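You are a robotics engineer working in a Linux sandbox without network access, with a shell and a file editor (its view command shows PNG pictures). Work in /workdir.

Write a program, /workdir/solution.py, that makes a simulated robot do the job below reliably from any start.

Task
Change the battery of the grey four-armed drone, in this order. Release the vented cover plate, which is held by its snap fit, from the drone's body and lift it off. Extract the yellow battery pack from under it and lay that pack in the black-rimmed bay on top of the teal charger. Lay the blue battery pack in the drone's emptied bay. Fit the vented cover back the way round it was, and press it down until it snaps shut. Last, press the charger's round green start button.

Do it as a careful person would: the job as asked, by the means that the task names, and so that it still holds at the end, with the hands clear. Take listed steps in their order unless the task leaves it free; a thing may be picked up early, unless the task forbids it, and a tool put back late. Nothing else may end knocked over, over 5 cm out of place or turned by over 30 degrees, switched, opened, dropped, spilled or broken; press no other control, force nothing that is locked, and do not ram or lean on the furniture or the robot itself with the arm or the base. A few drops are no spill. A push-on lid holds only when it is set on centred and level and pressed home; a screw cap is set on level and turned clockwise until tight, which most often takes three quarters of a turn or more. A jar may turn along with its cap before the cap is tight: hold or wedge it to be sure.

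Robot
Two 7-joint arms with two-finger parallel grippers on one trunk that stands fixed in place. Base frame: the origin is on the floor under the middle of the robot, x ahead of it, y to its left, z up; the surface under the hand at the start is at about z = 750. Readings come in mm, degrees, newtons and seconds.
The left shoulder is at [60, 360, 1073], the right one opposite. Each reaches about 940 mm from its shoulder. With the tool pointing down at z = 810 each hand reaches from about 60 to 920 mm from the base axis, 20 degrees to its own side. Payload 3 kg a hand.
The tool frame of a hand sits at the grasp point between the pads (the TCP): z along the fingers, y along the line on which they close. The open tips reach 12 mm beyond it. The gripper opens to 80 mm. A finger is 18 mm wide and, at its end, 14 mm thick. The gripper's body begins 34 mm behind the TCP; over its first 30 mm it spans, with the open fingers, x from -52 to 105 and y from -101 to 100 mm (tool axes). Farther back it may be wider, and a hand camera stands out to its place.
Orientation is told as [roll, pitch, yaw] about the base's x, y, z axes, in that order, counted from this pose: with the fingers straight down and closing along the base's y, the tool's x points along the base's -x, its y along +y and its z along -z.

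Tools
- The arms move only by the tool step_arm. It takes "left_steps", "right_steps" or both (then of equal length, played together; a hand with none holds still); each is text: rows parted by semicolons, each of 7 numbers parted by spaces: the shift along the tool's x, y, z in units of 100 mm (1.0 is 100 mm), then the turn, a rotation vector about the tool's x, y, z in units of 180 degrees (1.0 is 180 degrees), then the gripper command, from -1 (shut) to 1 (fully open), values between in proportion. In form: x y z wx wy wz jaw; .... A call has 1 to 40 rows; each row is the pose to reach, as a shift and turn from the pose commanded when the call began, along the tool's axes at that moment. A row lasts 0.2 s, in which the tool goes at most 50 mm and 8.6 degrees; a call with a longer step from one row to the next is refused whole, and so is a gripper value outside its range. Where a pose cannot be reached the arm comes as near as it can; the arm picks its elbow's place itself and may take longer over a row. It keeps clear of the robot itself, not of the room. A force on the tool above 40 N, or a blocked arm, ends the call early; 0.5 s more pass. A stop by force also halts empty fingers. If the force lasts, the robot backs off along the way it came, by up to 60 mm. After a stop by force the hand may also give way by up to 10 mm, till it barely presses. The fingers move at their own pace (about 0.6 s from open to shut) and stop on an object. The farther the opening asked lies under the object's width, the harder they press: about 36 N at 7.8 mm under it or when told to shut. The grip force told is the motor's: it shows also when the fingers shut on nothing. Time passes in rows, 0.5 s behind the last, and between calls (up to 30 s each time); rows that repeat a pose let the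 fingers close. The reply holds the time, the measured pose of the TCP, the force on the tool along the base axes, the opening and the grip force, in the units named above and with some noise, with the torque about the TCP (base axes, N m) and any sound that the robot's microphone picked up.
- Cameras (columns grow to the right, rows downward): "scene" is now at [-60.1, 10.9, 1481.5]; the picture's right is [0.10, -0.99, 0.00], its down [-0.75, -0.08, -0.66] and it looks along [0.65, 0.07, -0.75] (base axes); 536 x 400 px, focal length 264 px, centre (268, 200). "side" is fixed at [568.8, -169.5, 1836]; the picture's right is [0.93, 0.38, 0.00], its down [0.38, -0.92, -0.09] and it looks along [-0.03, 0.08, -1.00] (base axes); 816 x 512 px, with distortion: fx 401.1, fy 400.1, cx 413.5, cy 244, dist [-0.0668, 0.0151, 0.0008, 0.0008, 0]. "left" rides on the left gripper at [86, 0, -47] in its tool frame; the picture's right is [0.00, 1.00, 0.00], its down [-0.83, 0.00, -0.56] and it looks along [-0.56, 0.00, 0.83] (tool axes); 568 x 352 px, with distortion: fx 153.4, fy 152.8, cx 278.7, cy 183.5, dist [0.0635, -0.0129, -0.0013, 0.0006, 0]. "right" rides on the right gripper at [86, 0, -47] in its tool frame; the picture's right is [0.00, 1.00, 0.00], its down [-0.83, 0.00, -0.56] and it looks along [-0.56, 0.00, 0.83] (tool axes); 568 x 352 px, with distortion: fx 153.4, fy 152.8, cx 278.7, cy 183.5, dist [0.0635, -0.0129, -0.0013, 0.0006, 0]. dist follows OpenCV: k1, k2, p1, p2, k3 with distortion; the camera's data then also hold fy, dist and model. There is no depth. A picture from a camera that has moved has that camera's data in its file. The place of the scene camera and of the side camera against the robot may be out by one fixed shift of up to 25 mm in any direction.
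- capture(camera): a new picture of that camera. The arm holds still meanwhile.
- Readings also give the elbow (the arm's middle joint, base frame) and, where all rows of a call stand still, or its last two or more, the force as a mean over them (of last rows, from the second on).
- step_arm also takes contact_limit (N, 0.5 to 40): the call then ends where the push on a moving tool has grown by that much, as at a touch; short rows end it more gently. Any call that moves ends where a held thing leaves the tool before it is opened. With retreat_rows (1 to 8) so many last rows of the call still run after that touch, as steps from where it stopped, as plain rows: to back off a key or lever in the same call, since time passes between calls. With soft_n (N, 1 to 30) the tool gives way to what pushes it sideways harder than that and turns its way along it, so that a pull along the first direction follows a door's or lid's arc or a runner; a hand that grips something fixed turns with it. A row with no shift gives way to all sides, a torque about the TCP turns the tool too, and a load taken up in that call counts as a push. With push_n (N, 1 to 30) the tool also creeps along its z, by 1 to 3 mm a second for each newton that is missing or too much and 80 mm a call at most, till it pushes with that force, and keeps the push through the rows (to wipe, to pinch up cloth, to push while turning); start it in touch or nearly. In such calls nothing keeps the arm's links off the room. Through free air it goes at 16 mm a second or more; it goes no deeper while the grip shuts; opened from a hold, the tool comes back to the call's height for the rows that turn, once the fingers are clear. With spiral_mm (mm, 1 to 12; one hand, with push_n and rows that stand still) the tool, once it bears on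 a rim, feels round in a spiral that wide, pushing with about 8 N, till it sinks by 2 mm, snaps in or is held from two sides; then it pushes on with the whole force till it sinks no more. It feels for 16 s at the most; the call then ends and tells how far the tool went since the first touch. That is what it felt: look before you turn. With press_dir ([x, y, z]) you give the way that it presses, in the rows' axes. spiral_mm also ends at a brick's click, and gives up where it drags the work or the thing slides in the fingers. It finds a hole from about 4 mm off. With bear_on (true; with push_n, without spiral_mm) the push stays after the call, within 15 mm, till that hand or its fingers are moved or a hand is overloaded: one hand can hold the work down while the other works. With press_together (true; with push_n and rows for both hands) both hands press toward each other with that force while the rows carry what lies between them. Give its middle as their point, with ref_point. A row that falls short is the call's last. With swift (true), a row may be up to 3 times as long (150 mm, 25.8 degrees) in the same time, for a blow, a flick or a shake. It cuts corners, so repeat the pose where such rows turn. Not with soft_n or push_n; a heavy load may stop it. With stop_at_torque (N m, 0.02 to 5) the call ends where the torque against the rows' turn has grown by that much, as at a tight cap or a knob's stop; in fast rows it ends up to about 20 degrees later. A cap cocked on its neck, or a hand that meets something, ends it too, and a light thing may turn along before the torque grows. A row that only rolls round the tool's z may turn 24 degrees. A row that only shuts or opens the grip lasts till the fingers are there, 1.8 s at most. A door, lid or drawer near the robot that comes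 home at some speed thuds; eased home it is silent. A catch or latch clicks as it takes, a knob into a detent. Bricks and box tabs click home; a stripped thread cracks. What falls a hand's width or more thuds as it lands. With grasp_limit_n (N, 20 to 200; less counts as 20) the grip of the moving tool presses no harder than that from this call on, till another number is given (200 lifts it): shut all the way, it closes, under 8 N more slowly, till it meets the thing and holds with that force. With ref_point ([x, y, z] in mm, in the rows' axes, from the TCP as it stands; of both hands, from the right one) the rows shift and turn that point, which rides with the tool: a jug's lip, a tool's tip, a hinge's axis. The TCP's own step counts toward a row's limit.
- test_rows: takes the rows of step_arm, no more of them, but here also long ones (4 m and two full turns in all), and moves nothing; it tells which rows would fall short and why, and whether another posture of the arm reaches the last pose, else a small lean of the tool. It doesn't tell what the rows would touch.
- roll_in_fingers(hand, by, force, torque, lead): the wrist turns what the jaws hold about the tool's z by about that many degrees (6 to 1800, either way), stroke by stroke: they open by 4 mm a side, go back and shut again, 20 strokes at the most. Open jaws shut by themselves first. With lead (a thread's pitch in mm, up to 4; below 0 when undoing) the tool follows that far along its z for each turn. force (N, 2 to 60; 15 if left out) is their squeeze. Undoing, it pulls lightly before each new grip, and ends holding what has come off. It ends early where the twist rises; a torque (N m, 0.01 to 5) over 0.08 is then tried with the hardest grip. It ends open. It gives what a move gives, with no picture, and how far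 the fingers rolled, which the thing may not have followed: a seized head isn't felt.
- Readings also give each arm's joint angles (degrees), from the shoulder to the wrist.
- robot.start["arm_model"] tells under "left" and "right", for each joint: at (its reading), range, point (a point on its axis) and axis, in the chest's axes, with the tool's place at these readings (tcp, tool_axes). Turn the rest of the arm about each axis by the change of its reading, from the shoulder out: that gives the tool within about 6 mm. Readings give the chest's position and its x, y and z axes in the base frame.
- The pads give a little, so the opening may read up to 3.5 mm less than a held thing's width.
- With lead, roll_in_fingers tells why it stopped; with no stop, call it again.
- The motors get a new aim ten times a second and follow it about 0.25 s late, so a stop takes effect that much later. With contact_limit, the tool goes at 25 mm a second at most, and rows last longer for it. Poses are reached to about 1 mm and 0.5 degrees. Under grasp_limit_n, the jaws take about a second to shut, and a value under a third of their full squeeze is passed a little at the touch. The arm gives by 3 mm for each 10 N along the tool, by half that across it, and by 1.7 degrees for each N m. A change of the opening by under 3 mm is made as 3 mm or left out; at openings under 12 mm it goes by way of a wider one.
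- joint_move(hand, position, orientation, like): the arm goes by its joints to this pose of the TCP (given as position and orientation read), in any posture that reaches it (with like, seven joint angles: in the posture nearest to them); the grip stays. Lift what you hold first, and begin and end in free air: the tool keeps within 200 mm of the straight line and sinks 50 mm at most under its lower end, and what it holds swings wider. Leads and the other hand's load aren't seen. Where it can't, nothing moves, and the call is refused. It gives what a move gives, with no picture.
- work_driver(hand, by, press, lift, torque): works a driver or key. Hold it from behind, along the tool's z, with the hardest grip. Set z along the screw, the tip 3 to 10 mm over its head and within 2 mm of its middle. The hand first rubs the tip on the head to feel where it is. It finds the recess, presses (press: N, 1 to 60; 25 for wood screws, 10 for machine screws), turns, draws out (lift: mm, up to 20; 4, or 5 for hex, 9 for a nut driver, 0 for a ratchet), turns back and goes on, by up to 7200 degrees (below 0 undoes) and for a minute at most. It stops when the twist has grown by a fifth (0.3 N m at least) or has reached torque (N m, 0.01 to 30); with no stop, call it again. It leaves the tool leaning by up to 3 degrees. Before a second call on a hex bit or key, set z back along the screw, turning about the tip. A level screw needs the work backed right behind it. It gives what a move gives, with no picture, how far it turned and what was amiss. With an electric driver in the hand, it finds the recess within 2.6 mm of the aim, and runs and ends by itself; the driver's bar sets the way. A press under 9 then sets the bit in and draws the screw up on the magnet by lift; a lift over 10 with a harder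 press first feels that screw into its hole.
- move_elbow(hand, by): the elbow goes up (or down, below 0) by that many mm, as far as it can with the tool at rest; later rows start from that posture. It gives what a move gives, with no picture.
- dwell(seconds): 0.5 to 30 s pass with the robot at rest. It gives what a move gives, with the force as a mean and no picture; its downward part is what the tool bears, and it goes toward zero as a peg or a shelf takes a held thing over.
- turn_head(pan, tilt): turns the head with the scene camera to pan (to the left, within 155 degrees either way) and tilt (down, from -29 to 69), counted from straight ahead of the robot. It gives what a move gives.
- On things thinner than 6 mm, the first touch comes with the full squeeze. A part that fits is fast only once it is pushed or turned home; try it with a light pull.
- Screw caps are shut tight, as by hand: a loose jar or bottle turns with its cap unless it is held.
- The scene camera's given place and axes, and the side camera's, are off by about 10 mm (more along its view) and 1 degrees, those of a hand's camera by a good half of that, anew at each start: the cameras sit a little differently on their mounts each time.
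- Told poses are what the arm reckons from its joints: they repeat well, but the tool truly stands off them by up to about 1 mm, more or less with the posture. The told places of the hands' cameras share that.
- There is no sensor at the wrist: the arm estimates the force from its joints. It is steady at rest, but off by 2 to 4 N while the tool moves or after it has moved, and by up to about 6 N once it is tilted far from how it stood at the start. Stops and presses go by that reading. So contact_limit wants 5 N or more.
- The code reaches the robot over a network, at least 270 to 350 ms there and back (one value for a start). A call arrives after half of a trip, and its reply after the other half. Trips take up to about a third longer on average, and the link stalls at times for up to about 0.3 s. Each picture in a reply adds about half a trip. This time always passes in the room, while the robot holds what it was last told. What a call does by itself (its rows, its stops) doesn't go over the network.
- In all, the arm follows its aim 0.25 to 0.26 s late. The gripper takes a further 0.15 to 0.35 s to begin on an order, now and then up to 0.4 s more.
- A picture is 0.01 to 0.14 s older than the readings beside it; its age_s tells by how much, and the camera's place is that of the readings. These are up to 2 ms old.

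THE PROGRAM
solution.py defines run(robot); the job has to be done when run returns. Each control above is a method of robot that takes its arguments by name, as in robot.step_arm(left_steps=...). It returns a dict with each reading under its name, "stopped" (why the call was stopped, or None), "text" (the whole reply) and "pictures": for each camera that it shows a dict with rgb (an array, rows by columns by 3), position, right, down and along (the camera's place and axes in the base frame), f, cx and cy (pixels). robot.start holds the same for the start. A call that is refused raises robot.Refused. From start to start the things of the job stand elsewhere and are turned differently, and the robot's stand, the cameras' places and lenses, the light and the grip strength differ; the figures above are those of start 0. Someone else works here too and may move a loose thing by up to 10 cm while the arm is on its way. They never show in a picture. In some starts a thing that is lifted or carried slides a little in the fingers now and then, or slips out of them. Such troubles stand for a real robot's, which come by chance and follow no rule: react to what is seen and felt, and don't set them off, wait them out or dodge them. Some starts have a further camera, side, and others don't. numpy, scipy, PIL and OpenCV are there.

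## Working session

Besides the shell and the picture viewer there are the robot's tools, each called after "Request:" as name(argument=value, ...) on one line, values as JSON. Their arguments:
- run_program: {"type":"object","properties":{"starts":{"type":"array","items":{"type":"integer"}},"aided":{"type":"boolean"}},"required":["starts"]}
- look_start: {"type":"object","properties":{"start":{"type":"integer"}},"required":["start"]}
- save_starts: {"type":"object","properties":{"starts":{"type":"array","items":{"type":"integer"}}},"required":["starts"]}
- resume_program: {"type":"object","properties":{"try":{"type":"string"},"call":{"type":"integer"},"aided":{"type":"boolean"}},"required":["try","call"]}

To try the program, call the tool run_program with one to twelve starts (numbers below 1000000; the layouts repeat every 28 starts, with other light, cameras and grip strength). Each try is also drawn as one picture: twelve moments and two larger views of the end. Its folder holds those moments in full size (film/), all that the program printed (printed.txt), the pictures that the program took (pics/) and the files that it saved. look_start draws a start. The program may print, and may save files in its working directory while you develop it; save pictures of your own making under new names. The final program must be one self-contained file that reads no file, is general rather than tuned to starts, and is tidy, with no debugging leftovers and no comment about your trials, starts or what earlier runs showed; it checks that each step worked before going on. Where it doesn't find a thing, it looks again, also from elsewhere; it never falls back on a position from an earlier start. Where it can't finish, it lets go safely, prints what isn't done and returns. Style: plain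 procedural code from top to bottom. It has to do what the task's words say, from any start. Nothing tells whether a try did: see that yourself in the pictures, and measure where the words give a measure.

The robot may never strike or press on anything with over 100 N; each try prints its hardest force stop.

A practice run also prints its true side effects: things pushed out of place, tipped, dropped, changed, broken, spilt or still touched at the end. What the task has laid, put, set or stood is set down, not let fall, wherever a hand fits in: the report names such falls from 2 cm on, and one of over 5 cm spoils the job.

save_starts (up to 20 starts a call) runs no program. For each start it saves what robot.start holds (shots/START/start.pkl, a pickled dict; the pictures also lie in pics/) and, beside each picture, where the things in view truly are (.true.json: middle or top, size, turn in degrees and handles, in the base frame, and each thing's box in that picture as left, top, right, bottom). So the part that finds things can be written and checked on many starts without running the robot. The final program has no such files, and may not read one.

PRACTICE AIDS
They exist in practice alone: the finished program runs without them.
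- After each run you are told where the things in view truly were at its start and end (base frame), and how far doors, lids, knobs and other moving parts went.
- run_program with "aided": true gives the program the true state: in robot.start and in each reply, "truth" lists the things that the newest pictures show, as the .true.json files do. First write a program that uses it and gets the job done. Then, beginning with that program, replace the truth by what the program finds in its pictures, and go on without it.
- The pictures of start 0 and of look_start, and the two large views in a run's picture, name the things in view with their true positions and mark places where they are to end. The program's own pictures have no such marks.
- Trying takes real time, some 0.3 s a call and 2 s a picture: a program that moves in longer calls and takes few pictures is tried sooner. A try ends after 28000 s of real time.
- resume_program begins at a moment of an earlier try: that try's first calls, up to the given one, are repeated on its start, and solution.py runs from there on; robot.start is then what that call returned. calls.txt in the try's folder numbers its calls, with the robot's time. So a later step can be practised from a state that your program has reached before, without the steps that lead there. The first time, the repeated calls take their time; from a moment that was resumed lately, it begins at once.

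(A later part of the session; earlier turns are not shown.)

Request:
run_program(starts=[3,0,12,13,14,15,16,17], aided=true)

```text
start 3: the program ran to its end; ended at 194 s after 101 calls; force stops 0; side effects: none; picture: runs/025_start3/film.png
truly, at the start (base frame, mm): drone frame middle [365.0, 187.0, 780.0], turned -90.0 degrees; yellow battery pack middle [365.0, 169.0, 790.0], turned -90.0 degrees; charger bay top [812.0, -344.0, 780.0], turned -90.0 degrees; blue battery pack middle [232.0, -300.0, 760.0], turned 2.0 degrees; drone battery bay top [365.0, 169.0, 753.0], turned -102.0 degrees; charger start button middle [746.0, -420.0, 782.0], slid to -0.0 (shut 0.0, open 2.0); right alt key middle [567.0, 98.0, 755.0], slid to -0.0 (shut 0.0, open 1.0); comma key middle [584.0, 122.0, 756.0], slid to -0.0 (shut 0.0, open 1.0); dot key middle [585.0, 104.0, 756.0], slid to -0.0 (shut 0.0, open 1.0); letter m key middle [584.0, 140.0, 756.0], slid to -0.0 (shut 0.0, open 1.0); menu key middle [568.0, 73.0, 755.0], slid to -0.0 (shut 0.0, open 1.0); space key middle [565.0, 167.0, 755.0], slid to -0.0 (shut 0.0, open 1.0); slash key middle [586.0, 85.0, 756.0], slid to -0.0 (shut 0.0, open 1.0); letter n key middle [583.0, 159.0, 756.0], slid to -0.0 (shut 0.0, open 1.0); letter l key middle [603.0, 113.0, 757.0], slid to -0.0 (shut 0.0, open 1.0); letter k key middle [602.0, 132.0, 757.0], slid to -0.0 (shut 0.0, open 1.0)
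truly, at the end (base frame, mm): drone frame middle [365.0, 188.0, 780.0], turned -91.0 degrees; yellow battery pack middle [364.0, 171.0, 790.0], turned -93.0 degrees; charger bay top [812.0, -344.0, 780.0], turned -90.0 degrees; blue battery pack middle [232.0, -300.0, 760.0], turned 2.0 degrees; drone battery bay top [364.0, 171.0, 753.0], turned -104.0 degrees; charger start button middle [746.0, -420.0, 782.0], slid to -0.0 (shut 0.0, open 2.0); vented cover middle [369.0, 170.0, 795.0], turned -92.0 degrees; letter e key middle [616.0, 229.0, 758.0], slid to -0.0 (shut 0.0, open 1.0); letter r key middle [617.0, 211.0, 758.0], slid to -0.0 (shut 0.0, open 1.0); four key middle [635.0, 221.0, 759.0], slid to -0.0 (shut 0.0, open 1.0); letter d key middle [598.0, 224.0, 757.0], slid to -0.0 (shut 0.0, open 1.0); three key middle [634.0, 239.0, 759.0], slid to -0.0 (shut 0.0, open 1.0); letter w key middle [616.0, 248.0, 758.0], slid to -0.0 (shut 0.0, open 1.0); letter s key middle [598.0, 242.0, 757.0], slid to -0.0 (shut 0.0, open 1.0); letter f key middle [599.0, 206.0, 757.0], slid to -0.0 (shut 0.0, open 1.0); five key middle [635.0, 202.0, 759.0], slid to -0.0 (shut 0.0, open 1.0)
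truly, parts that move: charger start button slides from 0 (shut) to 2 (open) mm: -0 at the start, -0 to -0 on the way, -0 at the end; right alt key slides from 0 (shut) to 1 (open) mm: -0 at the start, -0 to -0 on the way, -0 at the end; comma key slides from 0 (shut) to 1 (open) mm: -0 at the start, -0 to -0 on the way, -0 at the end; dot key slides from 0 (shut) to 1 (open) mm: -0 at the start, -0 to -0 on the way, -0 at the end; letter m key slides from 0 (shut) to 1 (open) mm: -0 at the start, -0 to -0 on the way, -0 at the end; menu key slides from 0 (shut) to 1 (open) mm: -0 at the start, -0 to -0 on the way, -0 at the end; space key slides from 0 (shut) to 1 (open) mm: -0 at the start, -0 to -0 on the way, -0 at the end; slash key slides from 0 (shut) to 1 (open) mm: -0 at the start, -0 to -0 on the way, -0 at the end
Trying to lay the yellow pack in the charger: the right arm can't reach that far.
Trying to lay the yellow pack in the charger: the right arm can't reach that far.
Trying to lay the yellow pack in the charger: the right arm can't reach that far.
Trying to lay the yellow pack in the charger: the right arm can't reach that far.
Trying to lay the yellow pack in the charger: the right arm can't reach that far.
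Not done: lay the yellow pack in the charger; lay the blue pack in the drone; snap the cover back on; press the start button; draw the hand back.

start 0: the program ran to its end; ended at 525 s after 254 calls; force stops 0; side effects: none; picture: runs/025_start0/film.png
truly, at the start (base frame, mm): drone frame middle [415.0, 187.0, 780.0], turned -90.0 degrees; yellow battery pack middle [415.0, 169.0, 790.0], turned -90.0 degrees; charger bay top [862.0, -344.0, 780.0], turned -90.0 degrees; blue battery pack middle [359.0, -134.0, 760.0], turned 113.0 degrees; drone battery bay top [415.0, 169.0, 753.0], turned -102.0 degrees; charger start button middle [796.0, -420.0, 782.0], slid to -0.0 (shut 0.0, open 2.0); vented cover middle [419.0, 170.0, 796.0], turned -90.0 degrees; space key middle [615.0, 167.0, 755.0], slid to -0.0 (shut 0.0, open 1.0); left alt key middle [612.0, 236.0, 755.0], slid to -0.0 (shut 0.0, open 1.0); letter v key middle [632.0, 196.0, 756.0], slid to -0.0 (shut 0.0, open 1.0); letter b key middle [632.0, 177.0, 756.0], slid to -0.0 (shut 0.0, open 1.0); letter c key middle [631.0, 214.0, 756.0], slid to -0.0 (shut 0.0, open 1.0); letter n key middle [633.0, 159.0, 756.0], slid to -0.0 (shut 0.0, open 1.0); letter x key middle [630.0, 233.0, 756.0], slid to -0.0 (shut 0.0, open 1.0); function key middle [611.0, 262.0, 755.0], slid to -0.0 (shut 0.0, open 1.0); letter m key middle [634.0, 140.0, 756.0], slid to -0.0 (shut 0.0, open 1.0)
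truly, at the end (base frame, mm): drone frame middle [414.0, 187.0, 780.0], turned -90.0 degrees; yellow battery pack middle [862.0, -344.0, 790.0], turned -90.0 degrees; charger bay top [862.0, -344.0, 780.0], turned -90.0 degrees; blue battery pack middle [413.0, 171.0, 763.0], turned -102.0 degrees; drone battery bay top [413.0, 170.0, 753.0], turned -102.0 degrees; charger start button middle [796.0, -420.0, 782.0], slid to -0.0 (shut 0.0, open 2.0); vented cover middle [418.0, 174.0, 795.0], turned -92.0 degrees; keypad point key middle [624.0, -81.0, 755.0], slid to -0.0 (shut 0.0, open 1.0); keypad enter key middle [634.0, -99.0, 756.0], slid to -0.0 (shut 0.0, open 1.0); wireless mouse middle [664.0, -143.0, 765.0], turned -87.0 degrees; keypad zero key middle [623.0, -53.0, 755.0], slid to -0.0 (shut 0.0, open 1.0); keypad three key middle [642.0, -80.0, 756.0], slid to -0.0 (shut 0.0, open 1.0); keypad two key middle [641.0, -62.0, 756.0], slid to -0.0 (shut 0.0, open 1.0); brushless motor middle [548.0, -332.0, 762.0], turned -70.0 degrees; keypad plus key middle [661.0, -98.0, 757.0], slid to -0.0 (shut 0.0, open 1.0); keypad six key middle [660.0, -79.0, 757.0], slid to -0.0 (shut 0.0, open 1.0)
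truly, parts that move: charger start button slides from 0 (shut) to 2 (open) mm: -0 at the start, -0 to -0 on the way, -0 at the end; space key slides from 0 (shut) to 1 (open) mm: -0 at the start, -0 to -0 on the way, -0 at the end; left alt key slides from 0 (shut) to 1 (open) mm: -0 at the start, -0 to -0 on the way, -0 at the end; letter v key slides from 0 (shut) to 1 (open) mm: -0 at the start, -0 to -0 on the way, -0 at the end; letter b key slides from 0 (shut) to 1 (open) mm: -0 at the start, -0 to -0 on the way, -0 at the end; letter c key slides from 0 (shut) to 1 (open) mm: -0 at the start, -0 to -0 on the way, -0 at the end; letter n key slides from 0 (shut) to 1 (open) mm: -0 at the start, -0 to -0 on the way, -0 at the end; letter x key slides from 0 (shut) to 1 (open) mm: -0 at the start, -0 to -0 on the way, -0 at the end
Trying to lay the blue pack in the drone: the blue pack isn't where it was a moment ago.
Trying to lay the blue pack in the drone: the blue pack isn't where it was a moment ago.
Trying to lay the blue pack in the drone: the blue pack doesn't go into the bay.
Trying to snap the cover back on: the cover can't be made out in the hand.
Trying to snap the cover back on: the cover can't be made out in the hand.
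Trying to snap the cover back on: the cover can't be made out in the hand.
Trying to snap the cover back on: the cover can't be made out in the hand.
Trying to snap the cover back on: the cover can't be made out in the hand.
Not done: snap the cover back on; press the start button; draw the hand back.

start 12: the program ran to its end; ended at 224 s after 142 calls; force stops 0; side effects: none; picture: runs/025_start12/film.png
truly, at the start (base frame, mm): drone frame middle [415.0, 187.0, 780.0], turned -90.0 degrees; yellow battery pack middle [415.0, 169.0, 790.0], turned -90.0 degrees; charger bay top [862.0, -344.0, 780.0], turned -90.0 degrees; blue battery pack middle [522.0, -146.0, 760.0], turned -108.0 degrees; drone battery bay top [415.0, 169.0, 753.0], turned -102.0 degrees; charger start button middle [796.0, -420.0, 782.0], slid to -0.0 (shut 0.0, open 2.0); desktop computer middle [873.0, 88.0, 1091.0], turned -88.0 degrees; computer power button middle [835.0, 21.0, 897.0], slid to -0.0 (shut 0.0, open 2.0); earbud case lid middle [805.0, 60.0, 815.0], turned to -0.0 degrees (shut 0.0, open 110.0); earbud case middle [805.0, 38.0, 815.0], turned -88.0 degrees; monitor riser middle [853.0, 87.0, 819.0], turned -88.0 degrees; f eight key middle [709.0, 128.0, 760.0], slid to -0.0 (shut 0.0, open 1.0); nine key middle [688.0, 129.0, 759.0], slid to -0.0 (shut 0.0, open 1.0); f seven key middle [709.0, 146.0, 760.0], slid to -0.0 (shut 0.0, open 1.0); eight key middle [687.0, 147.0, 759.0], slid to -0.0 (shut 0.0, open 1.0); zero key middle [689.0, 110.0, 759.0], slid to -0.0 (shut 0.0, open 1.0)
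truly, at the end (base frame, mm): drone frame middle [410.0, 192.0, 780.0], turned -89.0 degrees; yellow battery pack middle [863.0, -344.0, 790.0], turned -90.0 degrees; charger bay top [862.0, -344.0, 780.0], turned -90.0 degrees; blue battery pack middle [408.0, 174.0, 763.0], turned -102.0 degrees; drone battery bay top [410.0, 175.0, 753.0], turned -102.0 degrees; charger start button middle [796.0, -420.0, 782.0], slid to -0.0 (shut 0.0, open 2.0); vented cover middle [437.0, 396.0, 758.0], turned -96.0 degrees; spare drone shell middle [472.0, 490.0, 765.0], turned -89.0 degrees; printed socket block middle [447.0, 515.0, 767.0], turned -89.0 degrees; nylon belt pouch middle [576.0, 436.0, 766.0], turned -56.0 degrees; plastic spatula middle [328.0, 522.0, 761.0], turned 91.0 degrees; small screwdriver middle [415.0, 526.0, 754.0], turned -103.0 degrees; pouch flap middle [618.0, 372.0, 769.0], turned to -0.0 degrees (shut 93.0, open 0.0); space key middle [615.0, 167.0, 755.0], slid to -0.0 (shut 0.0, open 1.0); left control key middle [610.0, 287.0, 755.0], slid to -0.0 (shut 0.0, open 1.0); left alt key middle [612.0, 237.0, 755.0], slid to -0.0 (shut 0.0, open 1.0)
truly, parts that move: charger start button slides from 0 (shut) to 2 (open) mm: -0 at the start, -0 to -0 on the way, -0 at the end; computer power button slides from 0 (shut) to 2 (open) mm: -0 at the start, -0 to -0 on the way, -0 at the end; earbud case lid turns from 0 (shut) to 110 (open) degrees: -0 at the start, -0 to -0 on the way, -0 at the end; f eight key slides from 0 (shut) to 1 (open) mm: -0 at the start, -0 to -0 on the way, -0 at the end; nine key slides from 0 (shut) to 1 (open) mm: -0 at the start, -0 to -0 on the way, -0 at the end; f seven key slides from 0 (shut) to 1 (open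) mm: -0 at the start, -0 to -0 on the way, -0 at the end; eight key slides from 0 (shut) to 1 (open) mm: -0 at the start, -0 to -0 on the way, -0 at the end; zero key slides from 0 (shut) to 1 (open) mm: -0 at the start, -0 to -0 on the way, -0 at the end
Trying to lay the blue pack in the drone: the blue pack isn't where it was a moment ago.
Trying to lay the blue pack in the drone: the blue pack doesn't lie in the bay.
Trying to lay the blue pack in the drone: the right arm can't reach that far.
Trying to lay the blue pack in the drone: the right arm can't reach that far.
Trying to lay the blue pack in the drone: the blue pack isn't where it was a moment ago.
Not done: lay the blue pack in the drone; snap the cover back on; press the start button; draw the hand back.

start 13: the program ran to its end; ended at 192 s after 94 calls; force stops 0; side effects: none; picture: runs/025_start13/film.png
truly, at the start (base frame, mm): drone frame middle [365.0, 137.0, 780.0], turned -90.0 degrees; yellow battery pack middle [365.0, 119.0, 790.0], turned -90.0 degrees; charger bay top [812.0, -394.0, 780.0], turned -90.0 degrees; blue battery pack middle [368.0, -227.0, 760.0], turned 112.0 degrees; drone battery bay top [365.0, 119.0, 753.0], turned -102.0 degrees; charger start button middle [746.0, -470.0, 782.0], slid to -0.0 (shut 0.0, open 2.0); vented cover middle [369.0, 121.0, 796.0], turned -90.0 degrees; right alt key middle [567.0, 48.0, 755.0], slid to -0.0 (shut 0.0, open 1.0); space key middle [565.0, 117.0, 755.0], slid to -0.0 (shut 0.0, open 1.0); comma key middle [584.0, 72.0, 756.0], slid to -0.0 (shut 0.0, open 1.0); letter m key middle [584.0, 91.0, 756.0], slid to -0.0 (shut 0.0, open 1.0); menu key middle [568.0, 23.0, 755.0], slid to -0.0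 (shut 0.0, open 1.0); dot key middle [585.0, 54.0, 756.0], slid to -0.0 (shut 0.0, open 1.0); letter n key middle [583.0, 109.0, 756.0], slid to -0.0 (shut 0.0, open 1.0); slash key middle [586.0, 35.0, 756.0], slid to -0.0 (shut 0.0, open 1.0); letter b key middle [582.0, 127.0, 756.0], slid to -0.0 (shut 0.0, open 1.0)
truly, at the end (base frame, mm): drone frame middle [364.0, 136.0, 780.0], turned -89.0 degrees; yellow battery pack middle [364.0, 119.0, 790.0], turned -90.0 degrees; charger bay top [812.0, -394.0, 780.0], turned -90.0 degrees; blue battery pack middle [368.0, -227.0, 760.0], turned 112.0 degrees; charger start button middle [746.0, -470.0, 782.0], slid to -0.0 (shut 0.0, open 2.0); vented cover middle [369.0, 120.0, 796.0], turned -90.0 degrees; spare drone shell middle [421.0, 440.0, 765.0], turned -90.0 degrees; red printed clip middle [430.0, 435.0, 763.0], turned -90.0 degrees; printed socket block middle [398.0, 465.0, 767.0], turned -90.0 degrees; nylon belt pouch middle [526.0, 386.0, 766.0], turned -56.0 degrees; plastic spatula middle [278.0, 472.0, 761.0], turned 91.0 degrees; small screwdriver middle [365.0, 476.0, 754.0], turned -103.0 degrees; space key middle [565.0, 117.0, 755.0], slid to -0.0 (shut 0.0, open 1.0); left control key middle [560.0, 237.0, 755.0], slid to -0.0 (shut 0.0, open 1.0); left alt key middle [562.0, 187.0, 755.0], slid to -0.0 (shut 0.0, open 1.0); right alt key middle [567.0, 48.0, 755.0], slid to -0.0 (shut 0.0, open 1.0)
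truly, parts that move: charger start button slides from 0 (shut) to 2 (open) mm: -0 at the start, -0 to -0 on the way, -0 at the end; right alt key slides from 0 (shut) to 1 (open) mm: -0 at the start, -0 to -0 on the way, -0 at the end; space key slides from 0 (shut) to 1 (open) mm: -0 at the start, -0 to -0 on the way, -0 at the end; comma key slides from 0 (shut) to 1 (open) mm: -0 at the start, -0 to -0 on the way, -0 at the end; letter m key slides from 0 (shut) to 1 (open) mm: -0 at the start, -0 to -0 on the way, -0 at the end; menu key slides from 0 (shut) to 1 (open) mm: -0 at the start, -0 to -0 on the way, -0 at the end; dot key slides from 0 (shut) to 1 (open) mm: -0 at the start, -0 to -0 on the way, -0 at the end; letter n key slides from 0 (shut) to 1 (open) mm: -0 at the start, -0 to -0 on the way, -0 at the end
Trying to lay the yellow pack in the charger: the right arm finds no way there.
Trying to lay the yellow pack in the charger: the right arm finds no way there.
Trying to lay the yellow pack in the charger: the right arm finds no way there.
Trying to lay the yellow pack in the charger: the right arm finds no way there.
Trying to lay the yellow pack in the charger: the right arm finds no way there.
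Not done: lay the yellow pack in the charger; lay the blue pack in the drone; snap the cover back on; press the start button; draw the hand back.

start 14: the program ran to its end; ended at 231 s after 142 calls; force stops 0; side effects: none; picture: runs/025_start14/film.png
truly, at the start (base frame, mm): drone frame middle [415.0, 137.0, 780.0], turned -90.0 degrees; yellow battery pack middle [415.0, 119.0, 790.0], turned -90.0 degrees; charger bay top [862.0, -394.0, 780.0], turned -90.0 degrees; blue battery pack middle [408.0, -334.0, 760.0], turned -150.0 degrees; drone battery bay top [415.0, 119.0, 753.0], turned -102.0 degrees; charger start button middle [796.0, -470.0, 782.0], slid to -0.0 (shut 0.0, open 2.0); desktop computer middle [873.0, 37.0, 1091.0], turned -88.0 degrees; computer power button middle [835.0, -29.0, 897.0], slid to -0.0 (shut 0.0, open 2.0); lid middle [779.0, 293.0, 848.0], turned -115.0 degrees; six key middle [686.0, 134.0, 759.0], slid to -0.0 (shut 0.0, open 1.0); seven key middle [687.0, 115.0, 759.0], slid to -0.0 (shut 0.0, open 1.0); letter y key middle [668.0, 124.0, 758.0], slid to -0.0 (shut 0.0, open 1.0); letter t key middle [668.0, 142.0, 758.0], slid to -0.0 (shut 0.0, open 1.0); letter u key middle [669.0, 106.0, 758.0], slid to -0.0 (shut 0.0, open 1.0); f five key middle [707.0, 133.0, 760.0], slid to -0.0 (shut 0.0, open 1.0); five key middle [685.0, 152.0, 759.0], slid to -0.0 (shut 0.0, open 1.0)
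truly, at the end (base frame, mm): drone frame middle [432.0, 361.0, 783.0], turned -95.0 degrees; yellow battery pack middle [429.0, 344.0, 793.0], turned -96.0 degrees; charger bay top [862.0, -394.0, 780.0], turned -90.0 degrees; blue battery pack middle [408.0, -334.0, 760.0], turned -150.0 degrees; drone battery bay top [432.0, 343.0, 756.0], turned -107.0 degrees; charger start button middle [796.0, -470.0, 782.0], slid to -0.0 (shut 0.0, open 2.0); vented cover middle [434.0, 344.0, 800.0], turned -95.0 degrees; letter r key middle [667.0, 161.0, 758.0], slid to -0.0 (shut 0.0, open 1.0); four key middle [685.0, 171.0, 759.0], slid to -0.0 (shut 0.0, open 1.0); five key middle [685.0, 152.0, 759.0], slid to -0.0 (shut 0.0, open 1.0); letter e key middle [666.0, 179.0, 758.0], slid to -0.0 (shut 0.0, open 1.0); letter t key middle [668.0, 142.0, 758.0], slid to -0.0 (shut 0.0, open 1.0); three key middle [684.0, 189.0, 759.0], slid to -0.0 (shut 0.0, open 1.0); letter f key middle [649.0, 156.0, 757.0], slid to -0.0 (shut 0.0, open 1.0); letter d key middle [648.0, 174.0, 757.0], slid to -0.0 (shut 0.0, open 1.0); f four key middle [706.0, 159.0, 760.0], slid to -0.0 (shut 0.0, open 1.0)
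truly, parts that move: charger start button slides from 0 (shut) to 2 (open) mm: -0 at the start, -0 to -0 on the way, -0 at the end; computer power button slides from 0 (shut) to 2 (open) mm: -0 at the start, -0 to -0 on the way, -0 at the end; six key slides from 0 (shut) to 1 (open) mm: -0 at the start, -0 to -0 on the way, -0 at the end; seven key slides from 0 (shut) to 1 (open) mm: -0 at the start, -0 to -0 on the way, -0 at the end; letter y key slides from 0 (shut) to 1 (open) mm: -0 at the start, -0 to -0 on the way, -0 at the end; letter t key slides from 0 (shut) to 1 (open) mm: -0 at the start, -0 to -0 on the way, -0 at the end; letter u key slides from 0 (shut) to 1 (open) mm: -0 at the start, -0 to -0 on the way, -0 at the end; f five key slides from 0 (shut) to 1 (open) mm: -0 at the start, -0 to -0 on the way, -0 at the end
Trying to find the charger: the right arm finds no way there.
Trying to find the charger: the right arm finds no way there.
Trying to find the charger: the right arm finds no way there.
Trying to lay the yellow pack in the charger: the right arm finds no way there.
Trying to lay the yellow pack in the charger: the right arm can't reach that far.
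Trying to lay the yellow pack in the charger: the right arm can't reach that far.
Trying to lay the yellow pack in the charger: the right arm can't reach that far.
Trying to lay the yellow pack in the charger: the right arm can't reach that far.
Not done: lay the yellow pack in the charger; lay the blue pack in the drone; snap the cover back on; press the start button; draw the hand back.

start 15: the program ran to its end; ended at 236 s after 151 calls; force stops 0; side effects: none; picture: runs/025_start15/film.png
truly, at the start (base frame, mm): drone frame middle [365.0, 187.0, 780.0], turned -90.0 degrees; yellow battery pack middle [365.0, 169.0, 790.0], turned -90.0 degrees; charger bay top [812.0, -344.0, 780.0], turned -90.0 degrees; blue battery pack middle [353.0, -269.0, 760.0], turned 89.0 degrees; charger start button middle [746.0, -420.0, 782.0], slid to -0.0 (shut 0.0, open 2.0); computer power button middle [785.0, 21.0, 897.0], slid to -0.0 (shut 0.0, open 2.0); earbud case lid middle [755.0, 60.0, 815.0], turned to -0.0 degrees (shut 0.0, open 110.0); nine key middle [638.0, 129.0, 759.0], slid to -0.0 (shut 0.0, open 1.0); f eight key middle [659.0, 128.0, 760.0], slid to -0.0 (shut 0.0, open 1.0); earbud case middle [755.0, 38.0, 815.0], turned -88.0 degrees; f seven key middle [659.0, 146.0, 760.0], slid to -0.0 (shut 0.0, open 1.0); eight key middle [637.0, 147.0, 759.0], slid to -0.0 (shut 0.0, open 1.0); zero key middle [639.0, 110.0, 759.0], slid to -0.0 (shut 0.0, open 1.0); letter i key middle [620.0, 137.0, 758.0], slid to -0.0 (shut 0.0, open 1.0); letter o key middle [620.0, 119.0, 758.0], slid to -0.0 (shut 0.0, open 1.0); f nine key middle [660.0, 102.0, 760.0], slid to -0.0 (shut 0.0, open 1.0)
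truly, at the end (base frame, mm): drone frame middle [363.0, 188.0, 780.0], turned -88.0 degrees; yellow battery pack middle [812.0, -344.0, 790.0], turned -90.0 degrees; charger bay top [812.0, -344.0, 780.0], turned -90.0 degrees; blue battery pack middle [365.0, 171.0, 763.0], turned -101.0 degrees; drone battery bay top [364.0, 171.0, 753.0], turned -101.0 degrees; charger start button middle [746.0, -420.0, 782.0], slid to -0.0 (shut 0.0, open 2.0); vented cover middle [388.0, 394.0, 758.0], turned -95.0 degrees; spare drone shell middle [422.0, 490.0, 765.0], turned -90.0 degrees; red printed clip middle [430.0, 485.0, 763.0], turned -90.0 degrees; grey printed clip middle [414.0, 503.0, 762.0], turned -90.0 degrees; printed socket block middle [398.0, 515.0, 767.0], turned -90.0 degrees; nylon belt pouch middle [526.0, 435.0, 766.0], turned -56.0 degrees; plastic spatula middle [278.0, 522.0, 761.0], turned 91.0 degrees; small screwdriver middle [366.0, 526.0, 754.0], turned -103.0 degrees; pouch flap middle [568.0, 372.0, 769.0], turned to -0.0 degrees (shut 93.0, open 0.0); space key middle [565.0, 167.0, 755.0], slid to -0.0 (shut 0.0, open 1.0)
truly, parts that move: charger start button slides from 0 (shut) to 2 (open) mm: -0 at the start, -0 to -0 on the way, -0 at the end; computer power button slides from 0 (shut) to 2 (open) mm: -0 at the start, -0 to -0 on the way, -0 at the end; earbud case lid turns from 0 (shut) to 110 (open) degrees: -0 at the start, -0 to -0 on the way, -0 at the end; nine key slides from 0 (shut) to 1 (open) mm: -0 at the start, -0 to -0 on the way, -0 at the end; f eight key slides from 0 (shut) to 1 (open) mm: -0 at the start, -0 to -0 on the way, -0 at the end; f seven key slides from 0 (shut) to 1 (open) mm: -0 at the start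, -0 to -0 on the way, -0 at the end; eight key slides from 0 (shut) to 1 (open) mm: -0 at the start, -0 to -0 on the way, -0 at the end; zero key slides from 0 (shut) to 1 (open) mm: -0 at the start, -0 to -0 on the way, -0 at the end
Trying to lay the blue pack in the drone: the blue pack doesn't lie in the bay.
Trying to lay the blue pack in the drone: the fingers missed the blue pack.
Trying to lay the blue pack in the drone: the blue pack isn't where it was a moment ago.
Trying to lay the blue pack in the drone: the right arm can't reach that far.
Trying to lay the blue pack in the drone: the right arm can't reach that far.
Not done: lay the blue pack in the drone; snap the cover back on; press the start button; draw the hand back.

start 16: the program ran to its end; ended at 207 s after 129 calls; force stops 0; side effects: none; picture: runs/025_start16/film.png
truly, at the start (base frame, mm): drone frame middle [415.0, 187.0, 780.0], turned -90.0 degrees; yellow battery pack middle [415.0, 169.0, 790.0], turned -90.0 degrees; charger bay top [862.0, -344.0, 780.0], turned -90.0 degrees; blue battery pack middle [386.0, 17.0, 760.0], turned -43.0 degrees; drone battery bay top [415.0, 169.0, 753.0], turned -102.0 degrees; charger start button middle [796.0, -420.0, 782.0], slid to -0.0 (shut 0.0, open 2.0); lid middle [779.0, 343.0, 848.0], turned -115.0 degrees; left alt key middle [612.0, 236.0, 755.0], slid to -0.0 (shut 0.0, open 1.0); function key middle [611.0, 262.0, 755.0], slid to -0.0 (shut 0.0, open 1.0); letter x key middle [630.0, 233.0, 756.0], slid to -0.0 (shut 0.0, open 1.0); letter z key middle [630.0, 251.0, 756.0], slid to -0.0 (shut 0.0, open 1.0); letter c key middle [631.0, 214.0, 756.0], slid to -0.0 (shut 0.0, open 1.0); pipe key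 middle [629.0, 269.0, 756.0], slid to -0.0 (shut 0.0, open 1.0); letter s key middle [648.0, 242.0, 757.0], slid to -0.0 (shut 0.0, open 1.0); letter d key middle [648.0, 224.0, 757.0], slid to -0.0 (shut 0.0, open 1.0); letter a key middle [647.0, 261.0, 757.0], slid to -0.0 (shut 0.0, open 1.0)
truly, at the end (base frame, mm): drone frame middle [415.0, 187.0, 780.0], turned -90.0 degrees; yellow battery pack middle [861.0, -344.0, 790.0], turned -90.0 degrees; charger bay top [862.0, -344.0, 780.0], turned -90.0 degrees; blue battery pack middle [386.0, 17.0, 760.0], turned -43.0 degrees; charger start button middle [796.0, -420.0, 782.0], slid to -0.0 (shut 0.0, open 2.0); vented cover middle [419.0, 170.0, 797.0], turned -88.0 degrees; space key middle [615.0, 167.0, 755.0], slid to -0.0 (shut 0.0, open 1.0); right alt key middle [617.0, 98.0, 755.0], slid to -0.0 (shut 0.0, open 1.0); menu key middle [618.0, 73.0, 755.0], slid to -0.0 (shut 0.0, open 1.0); left alt key middle [612.0, 236.0, 755.0], slid to -0.0 (shut 0.0, open 1.0); letter n key middle [633.0, 159.0, 756.0], slid to -0.0 (shut 0.0, open 1.0); letter m key middle [634.0, 140.0, 756.0], slid to -0.0 (shut 0.0, open 1.0); letter b key middle [632.0, 177.0, 756.0], slid to -0.0 (shut 0.0, open 1.0); comma key middle [634.0, 122.0, 756.0], slid to -0.0 (shut 0.0, open 1.0); left arrow key middle [620.0, 18.0, 755.0], slid to -0.0 (shut 0.0, open 1.0); down arrow key middle [621.0, 0.0, 755.0], slid to -0.0 (shut 0.0, open 1.0)
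truly, parts that move: charger start button slides from 0 (shut) to 2 (open) mm: -0 at the start, -0 to -0 on the way, -0 at the end; left alt key slides from 0 (shut) to 1 (open) mm: -0 at the start, -0 to -0 on the way, -0 at the end; function key slides from 0 (shut) to 1 (open) mm: -0 at the start, -0 to -0 on the way, -0 at the end; letter x key slides from 0 (shut) to 1 (open) mm: -0 at the start, -0 to -0 on the way, -0 at the end; letter z key slides from 0 (shut) to 1 (open) mm: -0 at the start, -0 to -0 on the way, -0 at the end; letter c key slides from 0 (shut) to 1 (open) mm: -0 at the start, -0 to -0 on the way, -0 at the end; pipe key slides from 0 (shut) to 1 (open) mm: -0 at the start, -0 to -0 on the way, -0 at the end; letter s key slides from 0 (shut) to 1 (open) mm: -0 at the start, -0 to -0 on the way, -0 at the end
Trying to lay the blue pack in the drone: the blue pack isn't where it was a moment ago.
Trying to lay the blue pack in the drone: the blue pack isn't where it was a moment ago.
Trying to lay the blue pack in the drone: the blue pack isn't where it was a moment ago.
Trying to lay the blue pack in the drone: the blue pack isn't where it was a moment ago.
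Trying to lay the blue pack in the drone: the blue pack isn't where it was a moment ago.
Not done: lay the blue pack in the drone; snap the cover back on; press the start button; draw the hand back.

start 17: the program ran to its end; ended at 237 s after 151 calls; force stops 0; side effects: none; picture: runs/025_start17/film.png
truly, at the start (base frame, mm): drone frame middle [365.0, 187.0, 780.0], turned -90.0 degrees; yellow battery pack middle [365.0, 169.0, 790.0], turned -90.0 degrees; charger bay top [812.0, -344.0, 780.0], turned -90.0 degrees; blue battery pack middle [293.0, -195.0, 760.0], turned -27.0 degrees; drone battery bay top [365.0, 169.0, 753.0], turned -102.0 degrees; charger start button middle [746.0, -420.0, 782.0], slid to -0.0 (shut 0.0, open 2.0); menu key middle [568.0, 73.0, 755.0], slid to -0.0 (shut 0.0, open 1.0); right alt key middle [567.0, 98.0, 755.0], slid to -0.0 (shut 0.0, open 1.0); right control key middle [569.0, 48.0, 755.0], slid to -0.0 (shut 0.0, open 1.0); slash key middle [586.0, 85.0, 756.0], slid to -0.0 (shut 0.0, open 1.0); dot key middle [585.0, 104.0, 756.0], slid to -0.0 (shut 0.0, open 1.0); right shift key middle [587.0, 55.0, 756.0], slid to -0.0 (shut 0.0, open 1.0); comma key middle [584.0, 122.0, 756.0], slid to -0.0 (shut 0.0, open 1.0); semicolon key middle [603.0, 95.0, 757.0], slid to -0.0 (shut 0.0, open 1.0); quote key middle [604.0, 77.0, 757.0], slid to -0.0 (shut 0.0, open 1.0); left arrow key middle [570.0, 18.0, 755.0], slid to -0.0 (shut 0.0, open 1.0)
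truly, at the end (base frame, mm): drone frame middle [365.0, 185.0, 780.0], turned -89.0 degrees; yellow battery pack middle [812.0, -343.0, 790.0], turned -90.0 degrees; charger bay top [812.0, -344.0, 780.0], turned -90.0 degrees; blue battery pack middle [306.0, -145.0, 760.0], turned -32.0 degrees; drone battery bay top [365.0, 168.0, 753.0], turned -101.0 degrees; charger start button middle [746.0, -420.0, 782.0], slid to -0.0 (shut 0.0, open 2.0); vented cover middle [370.0, 168.0, 797.0], turned -90.0 degrees; space key middle [565.0, 167.0, 755.0], slid to -0.0 (shut 0.0, open 1.0); right alt key middle [567.0, 98.0, 755.0], slid to -0.0 (shut 0.0, open 1.0); menu key middle [568.0, 73.0, 755.0], slid to -0.0 (shut 0.0, open 1.0); left alt key middle [562.0, 236.0, 755.0], slid to -0.0 (shut 0.0, open 1.0); letter n key middle [583.0, 159.0, 756.0], slid to -0.0 (shut 0.0, open 1.0); letter m key middle [584.0, 140.0, 756.0], slid to -0.0 (shut 0.0, open 1.0); letter b key middle [582.0, 177.0, 756.0], slid to -0.0 (shut 0.0, open 1.0); comma key middle [584.0, 122.0, 756.0], slid to -0.0 (shut 0.0, open 1.0); letter v key middle [582.0, 196.0, 756.0], slid to -0.0 (shut 0.0, open 1.0)
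truly, parts that move: charger start button slides from 0 (shut) to 2 (open) mm: -0 at the start, -0 to -0 on the way, -0 at the end; menu key slides from 0 (shut) to 1 (open) mm: -0 at the start, -0 to -0 on the way, -0 at the end; right alt key slides from 0 (shut) to 1 (open) mm: -0 at the start, -0 to -0 on the way, -0 at the end; right control key slides from 0 (shut) to 1 (open) mm: -0 at the start, -0 to -0 on the way, -0 at the end; slash key slides from 0 (shut) to 1 (open) mm: -0 at the start, -0 to -0 on the way, -0 at the end; dot key slides from 0 (shut) to 1 (open) mm: -0 at the start, -0 to -0 on the way, -0 at the end; right shift key slides from 0 (shut) to 1 (open) mm: -0 at the start, -0 to -0 on the way, -0 at the end; comma key slides from 0 (shut) to 1 (open) mm: -0 at the start, -0 to -0 on the way, -0 at the end
Trying to lay the blue pack in the drone: the blue pack isn't where it was a moment ago.
Trying to lay the blue pack in the drone: the blue pack isn't where it was a moment ago.
Trying to lay the blue pack in the drone: the blue pack isn't where it was a moment ago.
Trying to lay the blue pack in the drone: the blue pack isn't where it was a moment ago.
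Trying to lay the blue pack in the drone: the blue pack isn't where it was a moment ago.
Not done: lay the blue pack in the drone; snap the cover back on; press the start button; draw the hand back.
```

```bash
cd /workdir; cat > dev/n.sh <<'E'
#!/bin/sh
# n.sh run start from-pattern count
grep -A$4 -m1 -- "$3" /workdir/runs/$1_start$2/notes.txt | sed -e 's/step_ //' -e 's/, /,/g' -e 's/  */ /g' | cut -c1-${5:-175}
E
chmod +x dev/n.sh; echo S3; dev/n.sh 025 3 "== lay the yellow" 10; echo S13; dev/n.sh 025 13 "== lay the yellow" 10 260; echo S14; dev/n.sh 025 14 "== find the charger" 14 260
```

```text
S3
== lay the yellow pack in the charger @52
53 99s right [435.4,-150.3,875.1] [0.0,0.0,100.1] F[-1.6,-0.4,-0.5] o45.8 j[-46,7,73,150,-15,28,-59] 
55 102s right [365.1,169.3,839.1] [-0.1,0.3,77.9] F[0.9,-0.4,-1.1] o45.8 j[20,39,41,111,-37,44,6] 
56 capture right #11 yellow [383,397,795] -92 t5 blue ba[232,-300,760] 2 t0 drone b[384,400,758] -103 tNone vented [388,397,800] -91 t5
 recognise(yellow pack) -> 1.04 [536.4 226.4 770.1 0. 0. -87. ] 10.3s
58 115s right [537.5,227.3,833.5] [0.4,-0.2,93.1] F[0.6,-1.4,-0.2] o45.8 j[27,62,37,67,-37,62,-26] 
59 capture right #12 yellow [383,396,795] -92 t5 blue ba[232,-300,760] 2 t0 drone b[384,399,758] -103 tNone vented [388,396,800] -91 t5
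 recognise(yellow pack) -> 1.06 [661. 249.5 752.2 -2.8 0. -87.5] 12.5s
61 128s right [603.2,191.0,832.0] [-0.3,-0.3,92.2] F[0.3,1.7,0.4] o45.8 j[24,65,36,60,-36,63,-32] 
62 capture right #13 yellow [383,396,795] -92 t5 blue ba[232,-300,760] 2 t0 drone b[384,399,758] -103 tNone vented [388,396,800] -91 t5
 recognise(yellow pack) -> 1.09 [658.4 269.8 744.9 -1.9 -1.7 -88.3] 12.3s
S13
== lay the yellow pack in the charger @50
51 99s right [431.6,-198.3,873.5] [0.2,-0.3,99.8] F[1.3,-0.5,0.5] o45.8 j[-53,-5,79,155,12,26,-85] 
53 102s right [363.2,122.0,839.0] [-0.2,0.4,77.7] F[-0.7,0.2,-0.3] o45.8 j[-74,-36,132,120,40,41,-46] 
54 capture right #11 yellow [364,119,790] -90 t0 blue ba[368,-227,760] 112 t0 vented [369,120,796] -90 t0
 recognise(yellow pack) -> 0.86 [ 282.6 86.5 756.1 15.4 -3.4 -168.4] 11.6s
55 test right hand would fall short: row 8,9 (row 8: the arm would meet the other arm; short by 6.0 mm and 6.0 degrees; no clear posture reaches the last pose from her
56 116s right [363.9,120.8,857.3] [-0.2,0.0,77.6] F[-0.1,-0.8,-0.7] o45.8 j[-73,-33,130,121,38,42,-45] 
57 REFUSED joint_move it found no way there; nothing moved
58 REFUSED joint_move it found no way there; nothing moved
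!! the right arm finds no way there
== lay the yellow pack in the charger @58
S14
== find the charger @0
1 capture scene #0 yellow [415,119,790] -90 t0 blue ba[408,-334,760] -150 t0 drone b[415,119,753] -102 tNone
 spot(charger) -> None 0.0s
3 2s right [439.5,-259.7,940.2] [-0.2,18.1,-0.1] F[-2.9,-0.9,-0.1] o80.0 j[6,-5,6,143,5,59,9] 
4 capture right #1 yellow [415,119,790] -90 t0 blue ba[408,-334,760] -150 t0 drone b[415,119,753] -102 tNone
 spot(charger) -> None 0.0s
5 capture scene #2 yellow [415,119,790] -90 t0 blue ba[408,-334,760] -150 t0 drone b[415,119,753] -102 tNone
 spot(charger) -> None 0.0s
6 test right hand would fall short: row 7 (row 7: the arm would meet the other arm; short by 16.0 mm and 2.0 degrees; no clear posture reaches the last pose from here;
7 REFUSED joint_move it found no way there; nothing moved
8 REFUSED joint_move it found no way there; nothing moved
!! the right arm finds no way there
== find the charger @8
9 capture scene #3 yellow [415,119,790] -90 t0 blue ba[408,-334,760] -150 t0 drone b[415,119,753] -102 tNone
 spot(charger) -> None 0.0s
```

```bash
cd /workdir; echo S14; dev/n.sh 025 14 "== release" 48 150
```

```text
S14
== release the cover and lift it off @57
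58 74s left [405.2,67.6,840.6] [0.0,-0.1,-99.7] F[-1.6,1.9,0.6] o80.0 j[18,11,20,146,-9,23,-52] 
60 75s left [406.3,91.3,837.1] [0.0,-0.1,-100.7] F[-0.2,1.4,0.8] o80.0 j[16,10,19,149,-9,21,-56] 
61 capture left #20 yellow [415,119,790] -90 t0 blue ba[408,-334,760] -150 t0 drone b[415,119,753] -102 tNone vented [419,120,796] -90 t0
 recognise(cover) -> 1.55 [ 414.5 118.8 804.7 -0. -0.2 -102. ] 0.7s
62 79s right [485.3,-200.7,875.0] [0.0,0.0,100.0] F[-2.3,-1.1,-0.9] o56.0 j[-26,7,45,146,-11,29,-71] 
64 81s right [545.7,16.3,831.7] [0.5,-20.0,142.9] F[-1.1,-1.1,-2.0] o56.0 j[-10,48,48,106,-21,48,-97] 
65 82s left [406.9,91.4,817.9] [-0.1,0.0,-100.6] F[-1.1,0.2,-0.6] o80.0 j[17,13,17,148,-12,19,-53] 
66 83s left [406.8,91.6,817.9] [-0.1,0.0,-100.6] F[-1.0,0.3,-0.7] o80.0 j[17,13,17,148,-12,19,-53] 
67 85s left [406.9,92.5,799.3] [0.4,0.0,-100.6] F[-1.1,0.0,0.8] o80.0 j[19,16,15,148,-16,15,-50] 
68 87s left [406.8,92.6,800.8] [0.6,0.0,-100.4] F[-1.1,0.7,4.7] o68.2 j[19,16,14,148,-16,15,-50] 
69 90s right [530.0,29.4,777.2] [-0.2,-20.0,143.0] F[-0.9,-0.3,0.0] o56.0 j[-6,53,44,106,-24,42,-96] 
70 92s right [529.1,28.7,776.9] [-0.2,-19.8,143.0] F[-0.7,-0.8,0.4] o31.9 j[-6,53,44,106,-24,42,-95] 
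71 94s left [406.6,93.0,801.2] [0.6,-0.1,-100.1] F[1.7,0.2,-0.3] o68.2 j[19,16,15,148,-16,15,-50] 
72 95s left [407.4,93.2,802.0] [0.5,-0.1,-100.1] F[2.1,1.6,-2.6] o68.2 j[19,16,15,148,-16,16,-50] 
73 96s left [407.1,92.8,803.1] [0.4,0.0,-100.0] F[0.0,1.5,-2.3] o68.2 j[19,16,15,148,-15,16,-50] 
74 97s left [407.1,92.7,804.5] [0.4,0.0,-100.0] F[1.8,0.6,-2.1] o68.0 j[19,15,15,148,-15,16,-51] 
75 99s left [406.8,93.0,802.8] [0.8,-0.1,-100.1] F[1.7,1.0,0.6] o67.9 j[19,16,15,148,-16,15,-50] 
76 100s left [406.0,93.2,801.5] [0.6,-0.2,-100.5] F[-0.1,0.2,0.1] o80.0 j[19,16,15,148,-16,15,-51] 
77 102s left [407.5,92.5,800.0] [0.6,-0.2,-99.9] F[-1.4,1.5,0.6] o80.0 j[19,16,15,148,-16,15,-50] 
78 104s left [407.3,92.8,800.4] [1.1,-0.2,-99.9] F[-1.2,2.6,-0.4] o68.2 j[19,16,14,148,-16,15,-49] 
79 105s left [407.1,92.5,802.1] [1.0,0.1,-99.7] F[-0.8,2.0,-2.4] o68.2 j[20,16,14,148,-17,15,-49] 
80 106s left [407.3,92.8,802.8] [0.9,0.2,-99.8] F[-1.5,2.1,-1.3] o68.1 j[20,16,14,148,-16,15,-49] 
81 108s left [407.4,92.9,805.0] [0.6,0.3,-100.0] F[-0.8,1.2,-0.5] o67.1 j[19,15,15,148,-16,16,-50] pop 
82 109s left [407.0,92.8,803.9] [1.4,-0.6,-99.8] F[-3.7,2.1,8.7] o67.1 j[19,15,15,148,-16,14,-50] 
83 112s left [406.5,93.0,804.3] [1.4,-0.6,-99.8] F[-1.9,0.7,0.5] o80.0 j[19,15,15,149,-16,14,-50] 
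84 113s left [408.0,91.9,796.4] [1.0,-0.1,-100.3] F[-0.5,0.6,-0.1] o80.0 j[20,17,14,147,-17,14,-49] 
85 115s left [407.4,92.0,796.4] [0.8,-0.1,-100.3] F[-1.7,3.0,0.5] o69.4 j[20,17,14,148,-17,15,-49] 
86 116s left [407.6,92.5,799.5] [0.2,0.2,-100.2] F[-1.1,0.8,-6.2] o69.4 j[19,16,15,147,-16,16,-50] 
87 119s right [530.2,29.3,779.3] [0.0,-20.1,142.9] F[-1.4,-1.4,-1.6] o55.8 j[-6,53,44,106,-24,42,-96] 
88 120s right [549.3,14.3,843.0] [0.0,-20.0,142.8] F[1.3,0.3,-1.3] o55.8 j[-11,47,49,106,-20,49,-98] 
89 122s right [485.4,-200.9,874.3] [-0.3,0.0,100.2] F[-0.9,0.0,-0.5] o55.8 j[-28,7,47,146,-12,28,-70] 
90 124s left [407.9,92.0,832.6] [0.8,-0.2,-100.3] F[-0.6,0.3,-2.7] o69.4 j[16,10,19,149,-10,20,-54] 
91 127s left [425.2,318.9,833.1] [-0.1,0.3,-100.3] F[-1.4,0.1,-2.3] o69.4 j[-3,2,9,161,-2,16,-92] 
92 129s left [425.5,318.0,801.9] [0.2,0.2,-100.6] F[-0.5,-0.5,-2.4] o69.5 j[-2,9,7,160,-8,9,-88] stopped in row 9 (left hand): the force on the tool c
== lay the yellow pack in the charger @92
93 131s right [485.5,-200.9,874.3] [-0.2,0.0,100.3] F[-1.5,-0.5,-1.3] o45.8 j[-28,7,47,146,-12,28,-70] 
95 135s right [416.6,117.9,840.5] [0.2,-0.1,78.0] F[-1.0,-1.0,-3.5] o45.8 j[18,33,35,115,-29,39,-5] 
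96 capture right #21 yellow [432,345,797] -90 t3 blue ba[408,-334,760] -150 t0 drone b[432,347,760] -102 tNone vented [436,345,804] -90 t3
 recognise(yellow pack) -> 0.89 [311.7 194.8 800.5 -0. 0. 91.6] 9.5s
97 test right hand would fall short: row 2,3,4 (row 2: the arm would meet the other arm; short by 3.0 mm and 0.0 degrees; no clear posture reaches the
98 147s right [415.3,118.9,856.9] [0.2,-0.1,78.0] F[-0.9,-0.3,-1.3] o45.8 j[17,31,36,116,-28,40,-6] 
99 REFUSED joint_move it found no way there; nothing moved
100 REFUSED joint_move it found no way there; nothing moved
!! the right arm finds no way there
== lay the yellow pack in the charger @100
101 149s right [415.4,118.8,856.8] [0.2,-0.1,78.0] F[-0.8,-0.4,-1.2] o45.8 j[17,31,36,116,-28,40,-6] 
103 151s right [415.8,119.0,840.9] [-0.1,0.0,77.6] F[-3.2,-1.3,-1.2] o45.8 j[19,33,34,115,-29,39,-4] 
104 capture right #22 yellow [432,345,797] -90 t3 blue ba[408,-334,760] -150 t0 drone b[432,347,760] -102 tNone vented [437,346,804] -90 t3
```

```bash
cd /workdir; for s in 3 13 0 12 15 16 17; do echo S$s; dev/n.sh 025 $s "== release" 45 400 | awk '/== lay/{exit} /left \[/ {print $1,$4,$5,$6,$7,$9,$10,$11} /recog|!!/{print}' | tail -n +4 | sed -e 's/\[[0-9.]*,[0-9.]*,\([0-9.]*\)\] \[\([^,]*\),[^ ]* F\[[^,]*,[^,]*,\([^]]*\)\]/z\1 r\2 F\3/' | tr '\n' ';' ; echo; done
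```

```text
S3
38 z817.1 r0.1 F-0.5 o80.0   ;39 z799.4 r0.0 F0.2 o80.0   ;40 z803.9 r0.1 F11.2 o64.8   ;41 z803.8 r0.1 F0.1 o80.0   ;42 z795.3 r0.4 F1.0 o80.0 stopped in row;43 z795.7 r0.0 F0.1 o69.2 pop  ;46 z798.6 r-0.5 F-5.3 o69.2   ;50 z832.6 r0.0 F-1.9 o69.2   ;51 z833.6 r0.1 F-2.2 o69.2   ;52 z797.8 r0.3 F1.0 o69.2 stopped in row;
S13
38 z817.0 r-0.1 F-1.6 o80.0   ;39 z798.4 r-0.1 F1.8 o80.0   ;40 z798.7 r0.4 F0.2 o69.3 pop  ;43 z802.6 r-0.5 F-7.3 o69.3 snap  ;44 z801.9 r-0.5 F1.0 o80.0   ;48 z834.5 r0.1 F-2.8 o80.0   ;49 z833.3 r0.2 F-2.1 o80.0   ;50 z770.9 r0.2 F-0.2 o80.0   ;
S0
38 z817.2 r0.2 F1.5 o79.9   ;39 z816.6 r-0.2 F0.6 o79.9   ;40 z798.8 r-0.2 F-0.6 o79.9   ;41 z798.1 r-0.2 F-0.7 o69.4   ;44 z798.9 r-0.3 F-3.7 o69.4   ;45 z799.6 r-0.4 F-5.0 o69.4   ;46 z800.6 r-0.6 F-6.5 o69.4   ;47 z801.4 r-0.7 F-7.1 o69.4   ;48 z802.5 r-0.9 F-8.4 o69.4   ;49 z802.2 r1.1 F-0.7 o69.1 pop  ;50 z801.7 r1.0 F-0.1 o79.9   ;51 z798.1 r-0.3 F0.1 o79.9   ;52 z798.8 r-0.2 F-1.1 o69.1   ;53 z804.1 r-0.3 F-3.8 o69.1   ;57 z832.7 r-0.3 F-2.8 o69.1   ;58 z831.8 r-0.2 F-1.7 o69.1   ;59 z772.7 r0.0 F3.0 o69.1   ;
S12
38 z816.8 r0.4 F1.9 o79.9   ;39 z816.8 r-0.2 F1.0 o79.9   ;40 z799.2 r-0.1 F1.1 o79.9   ;41 z799.3 r-0.1 F0.6 o69.1   ;44 z799.6 r-0.1 F-0.3 o69.1   ;45 z802.4 r0.0 F2.3 o69.1 pop  ;46 z807.8 r0.0 F1.1 o69.1   ;50 z832.6 r0.0 F-1.0 o69.1   ;51 z831.9 r-0.1 F0.1 o69.1   ;52 z772.5 r0.2 F2.6 o68.9   ;
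S15
38 z817.3 r0.0 F1.2 o80.0   ;39 z817.0 r0.0 F1.8 o80.0   ;40 z800.0 r0.1 F1.8 o80.0   ;41 z801.6 r0.1 F4.6 o67.3   ;44 z802.8 r0.1 F3.6 o66.6   ;45 z803.6 r-0.2 F0.5 o79.6   ;46 z798.8 r0.4 F1.3 o79.6   ;47 z799.0 r0.5 F0.0 o69.5 pop  ;48 z805.0 r0.5 F-1.6 o69.5   ;52 z832.0 r0.4 F-0.4 o69.5   ;53 z832.8 r-0.1 F0.3 o69.5   ;54 z770.4 r0.1 F0.7 o69.4   ;
S16
38 z816.9 r-0.1 F0.6 o80.0   ;39 z818.2 r0.4 F0.3 o80.0   ;40 z799.5 r-0.2 F0.5 o80.0   ;41 z800.0 r-0.6 F3.2 o68.7   ;44 z801.9 r-0.3 F4.3 o67.0   ;45 z801.7 r-0.4 F-0.7 o79.6   ;46 z797.9 r-0.1 F-0.9 o79.6   ;47 z798.2 r-0.1 F-0.9 o69.5   ;48 z798.9 r-0.2 F-2.9 o69.5   ;49 z799.6 r-0.3 F-4.4 o69.5   ;50 z801.0 r-0.6 F-5.4 o69.5   ;51 z801.9 r-0.8 F-6.3 o69.5   ;52 z805.3 r0.0 F-0.8 o69.2 pop  ;53 z811.4 r-0.1 F-1.3 o69.2   ;57 z831.8 r-0.1 F-1.2 o69.2   ;58 z832.9 r-0.1 F-0.1 o69.2   ;59 z769.9 r0.0 F-0.7 o69.1   ;
S17
38 z817.4 r-0.2 F2.3 o80.0   ;39 z817.4 r-0.2 F2.6 o80.0   ;40 z799.4 r0.2 F1.6 o80.0   ;41 z800.7 r0.4 F4.0 o68.4   ;44 z800.8 r0.5 F1.2 o68.2   ;45 z801.6 r0.5 F-0.3 o68.1   ;46 z803.2 r0.5 F-0.9 o67.9   ;47 z802.7 r0.8 F2.1 o67.9   ;48 z802.7 r0.1 F1.1 o80.0   ;49 z799.2 r0.7 F2.2 o80.0   ;50 z799.6 r0.9 F1.4 o68.9   ;51 z800.3 r0.9 F-0.4 o68.8   ;52 z802.0 r0.8 F-1.4 o68.6   ;53 z803.0 r0.8 F-1.8 o68.4   ;54 z804.5 r0.8 F-1.8 o68.2   ;55 z805.9 r0.7 F-2.3 o68.0   ;56 z802.4 r1.3 F4.9 o68.0   ;57 z802.8 r1.3 F1.2 o80.0   ;58 z797.1 r0.4 F2.1 o80.0   ;59 z797.1 r0.3 F1.6 o69.7   ;60 z797.4 r0.1 F-0.6 o69.7   ;61 z798.6 r0.0 F-3.2 o69.7   ;62 z799.5 r-0.2 F-4.5 o69.7   ;63 z800.6 r-0.5 F-5.7 o69.7   ;64 z803.3 r0.2 F-2.9 o69.4 pop  ;65 z809.8 r0.2 F-0.5 o69.3   ;69 z831.7 r0.2 F0.0 o69.3   ;70 z833.1 r0.3 F-0.2 o69.3   ;71 z770.4 r-0.1 F1.3 o69.3   ;
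```

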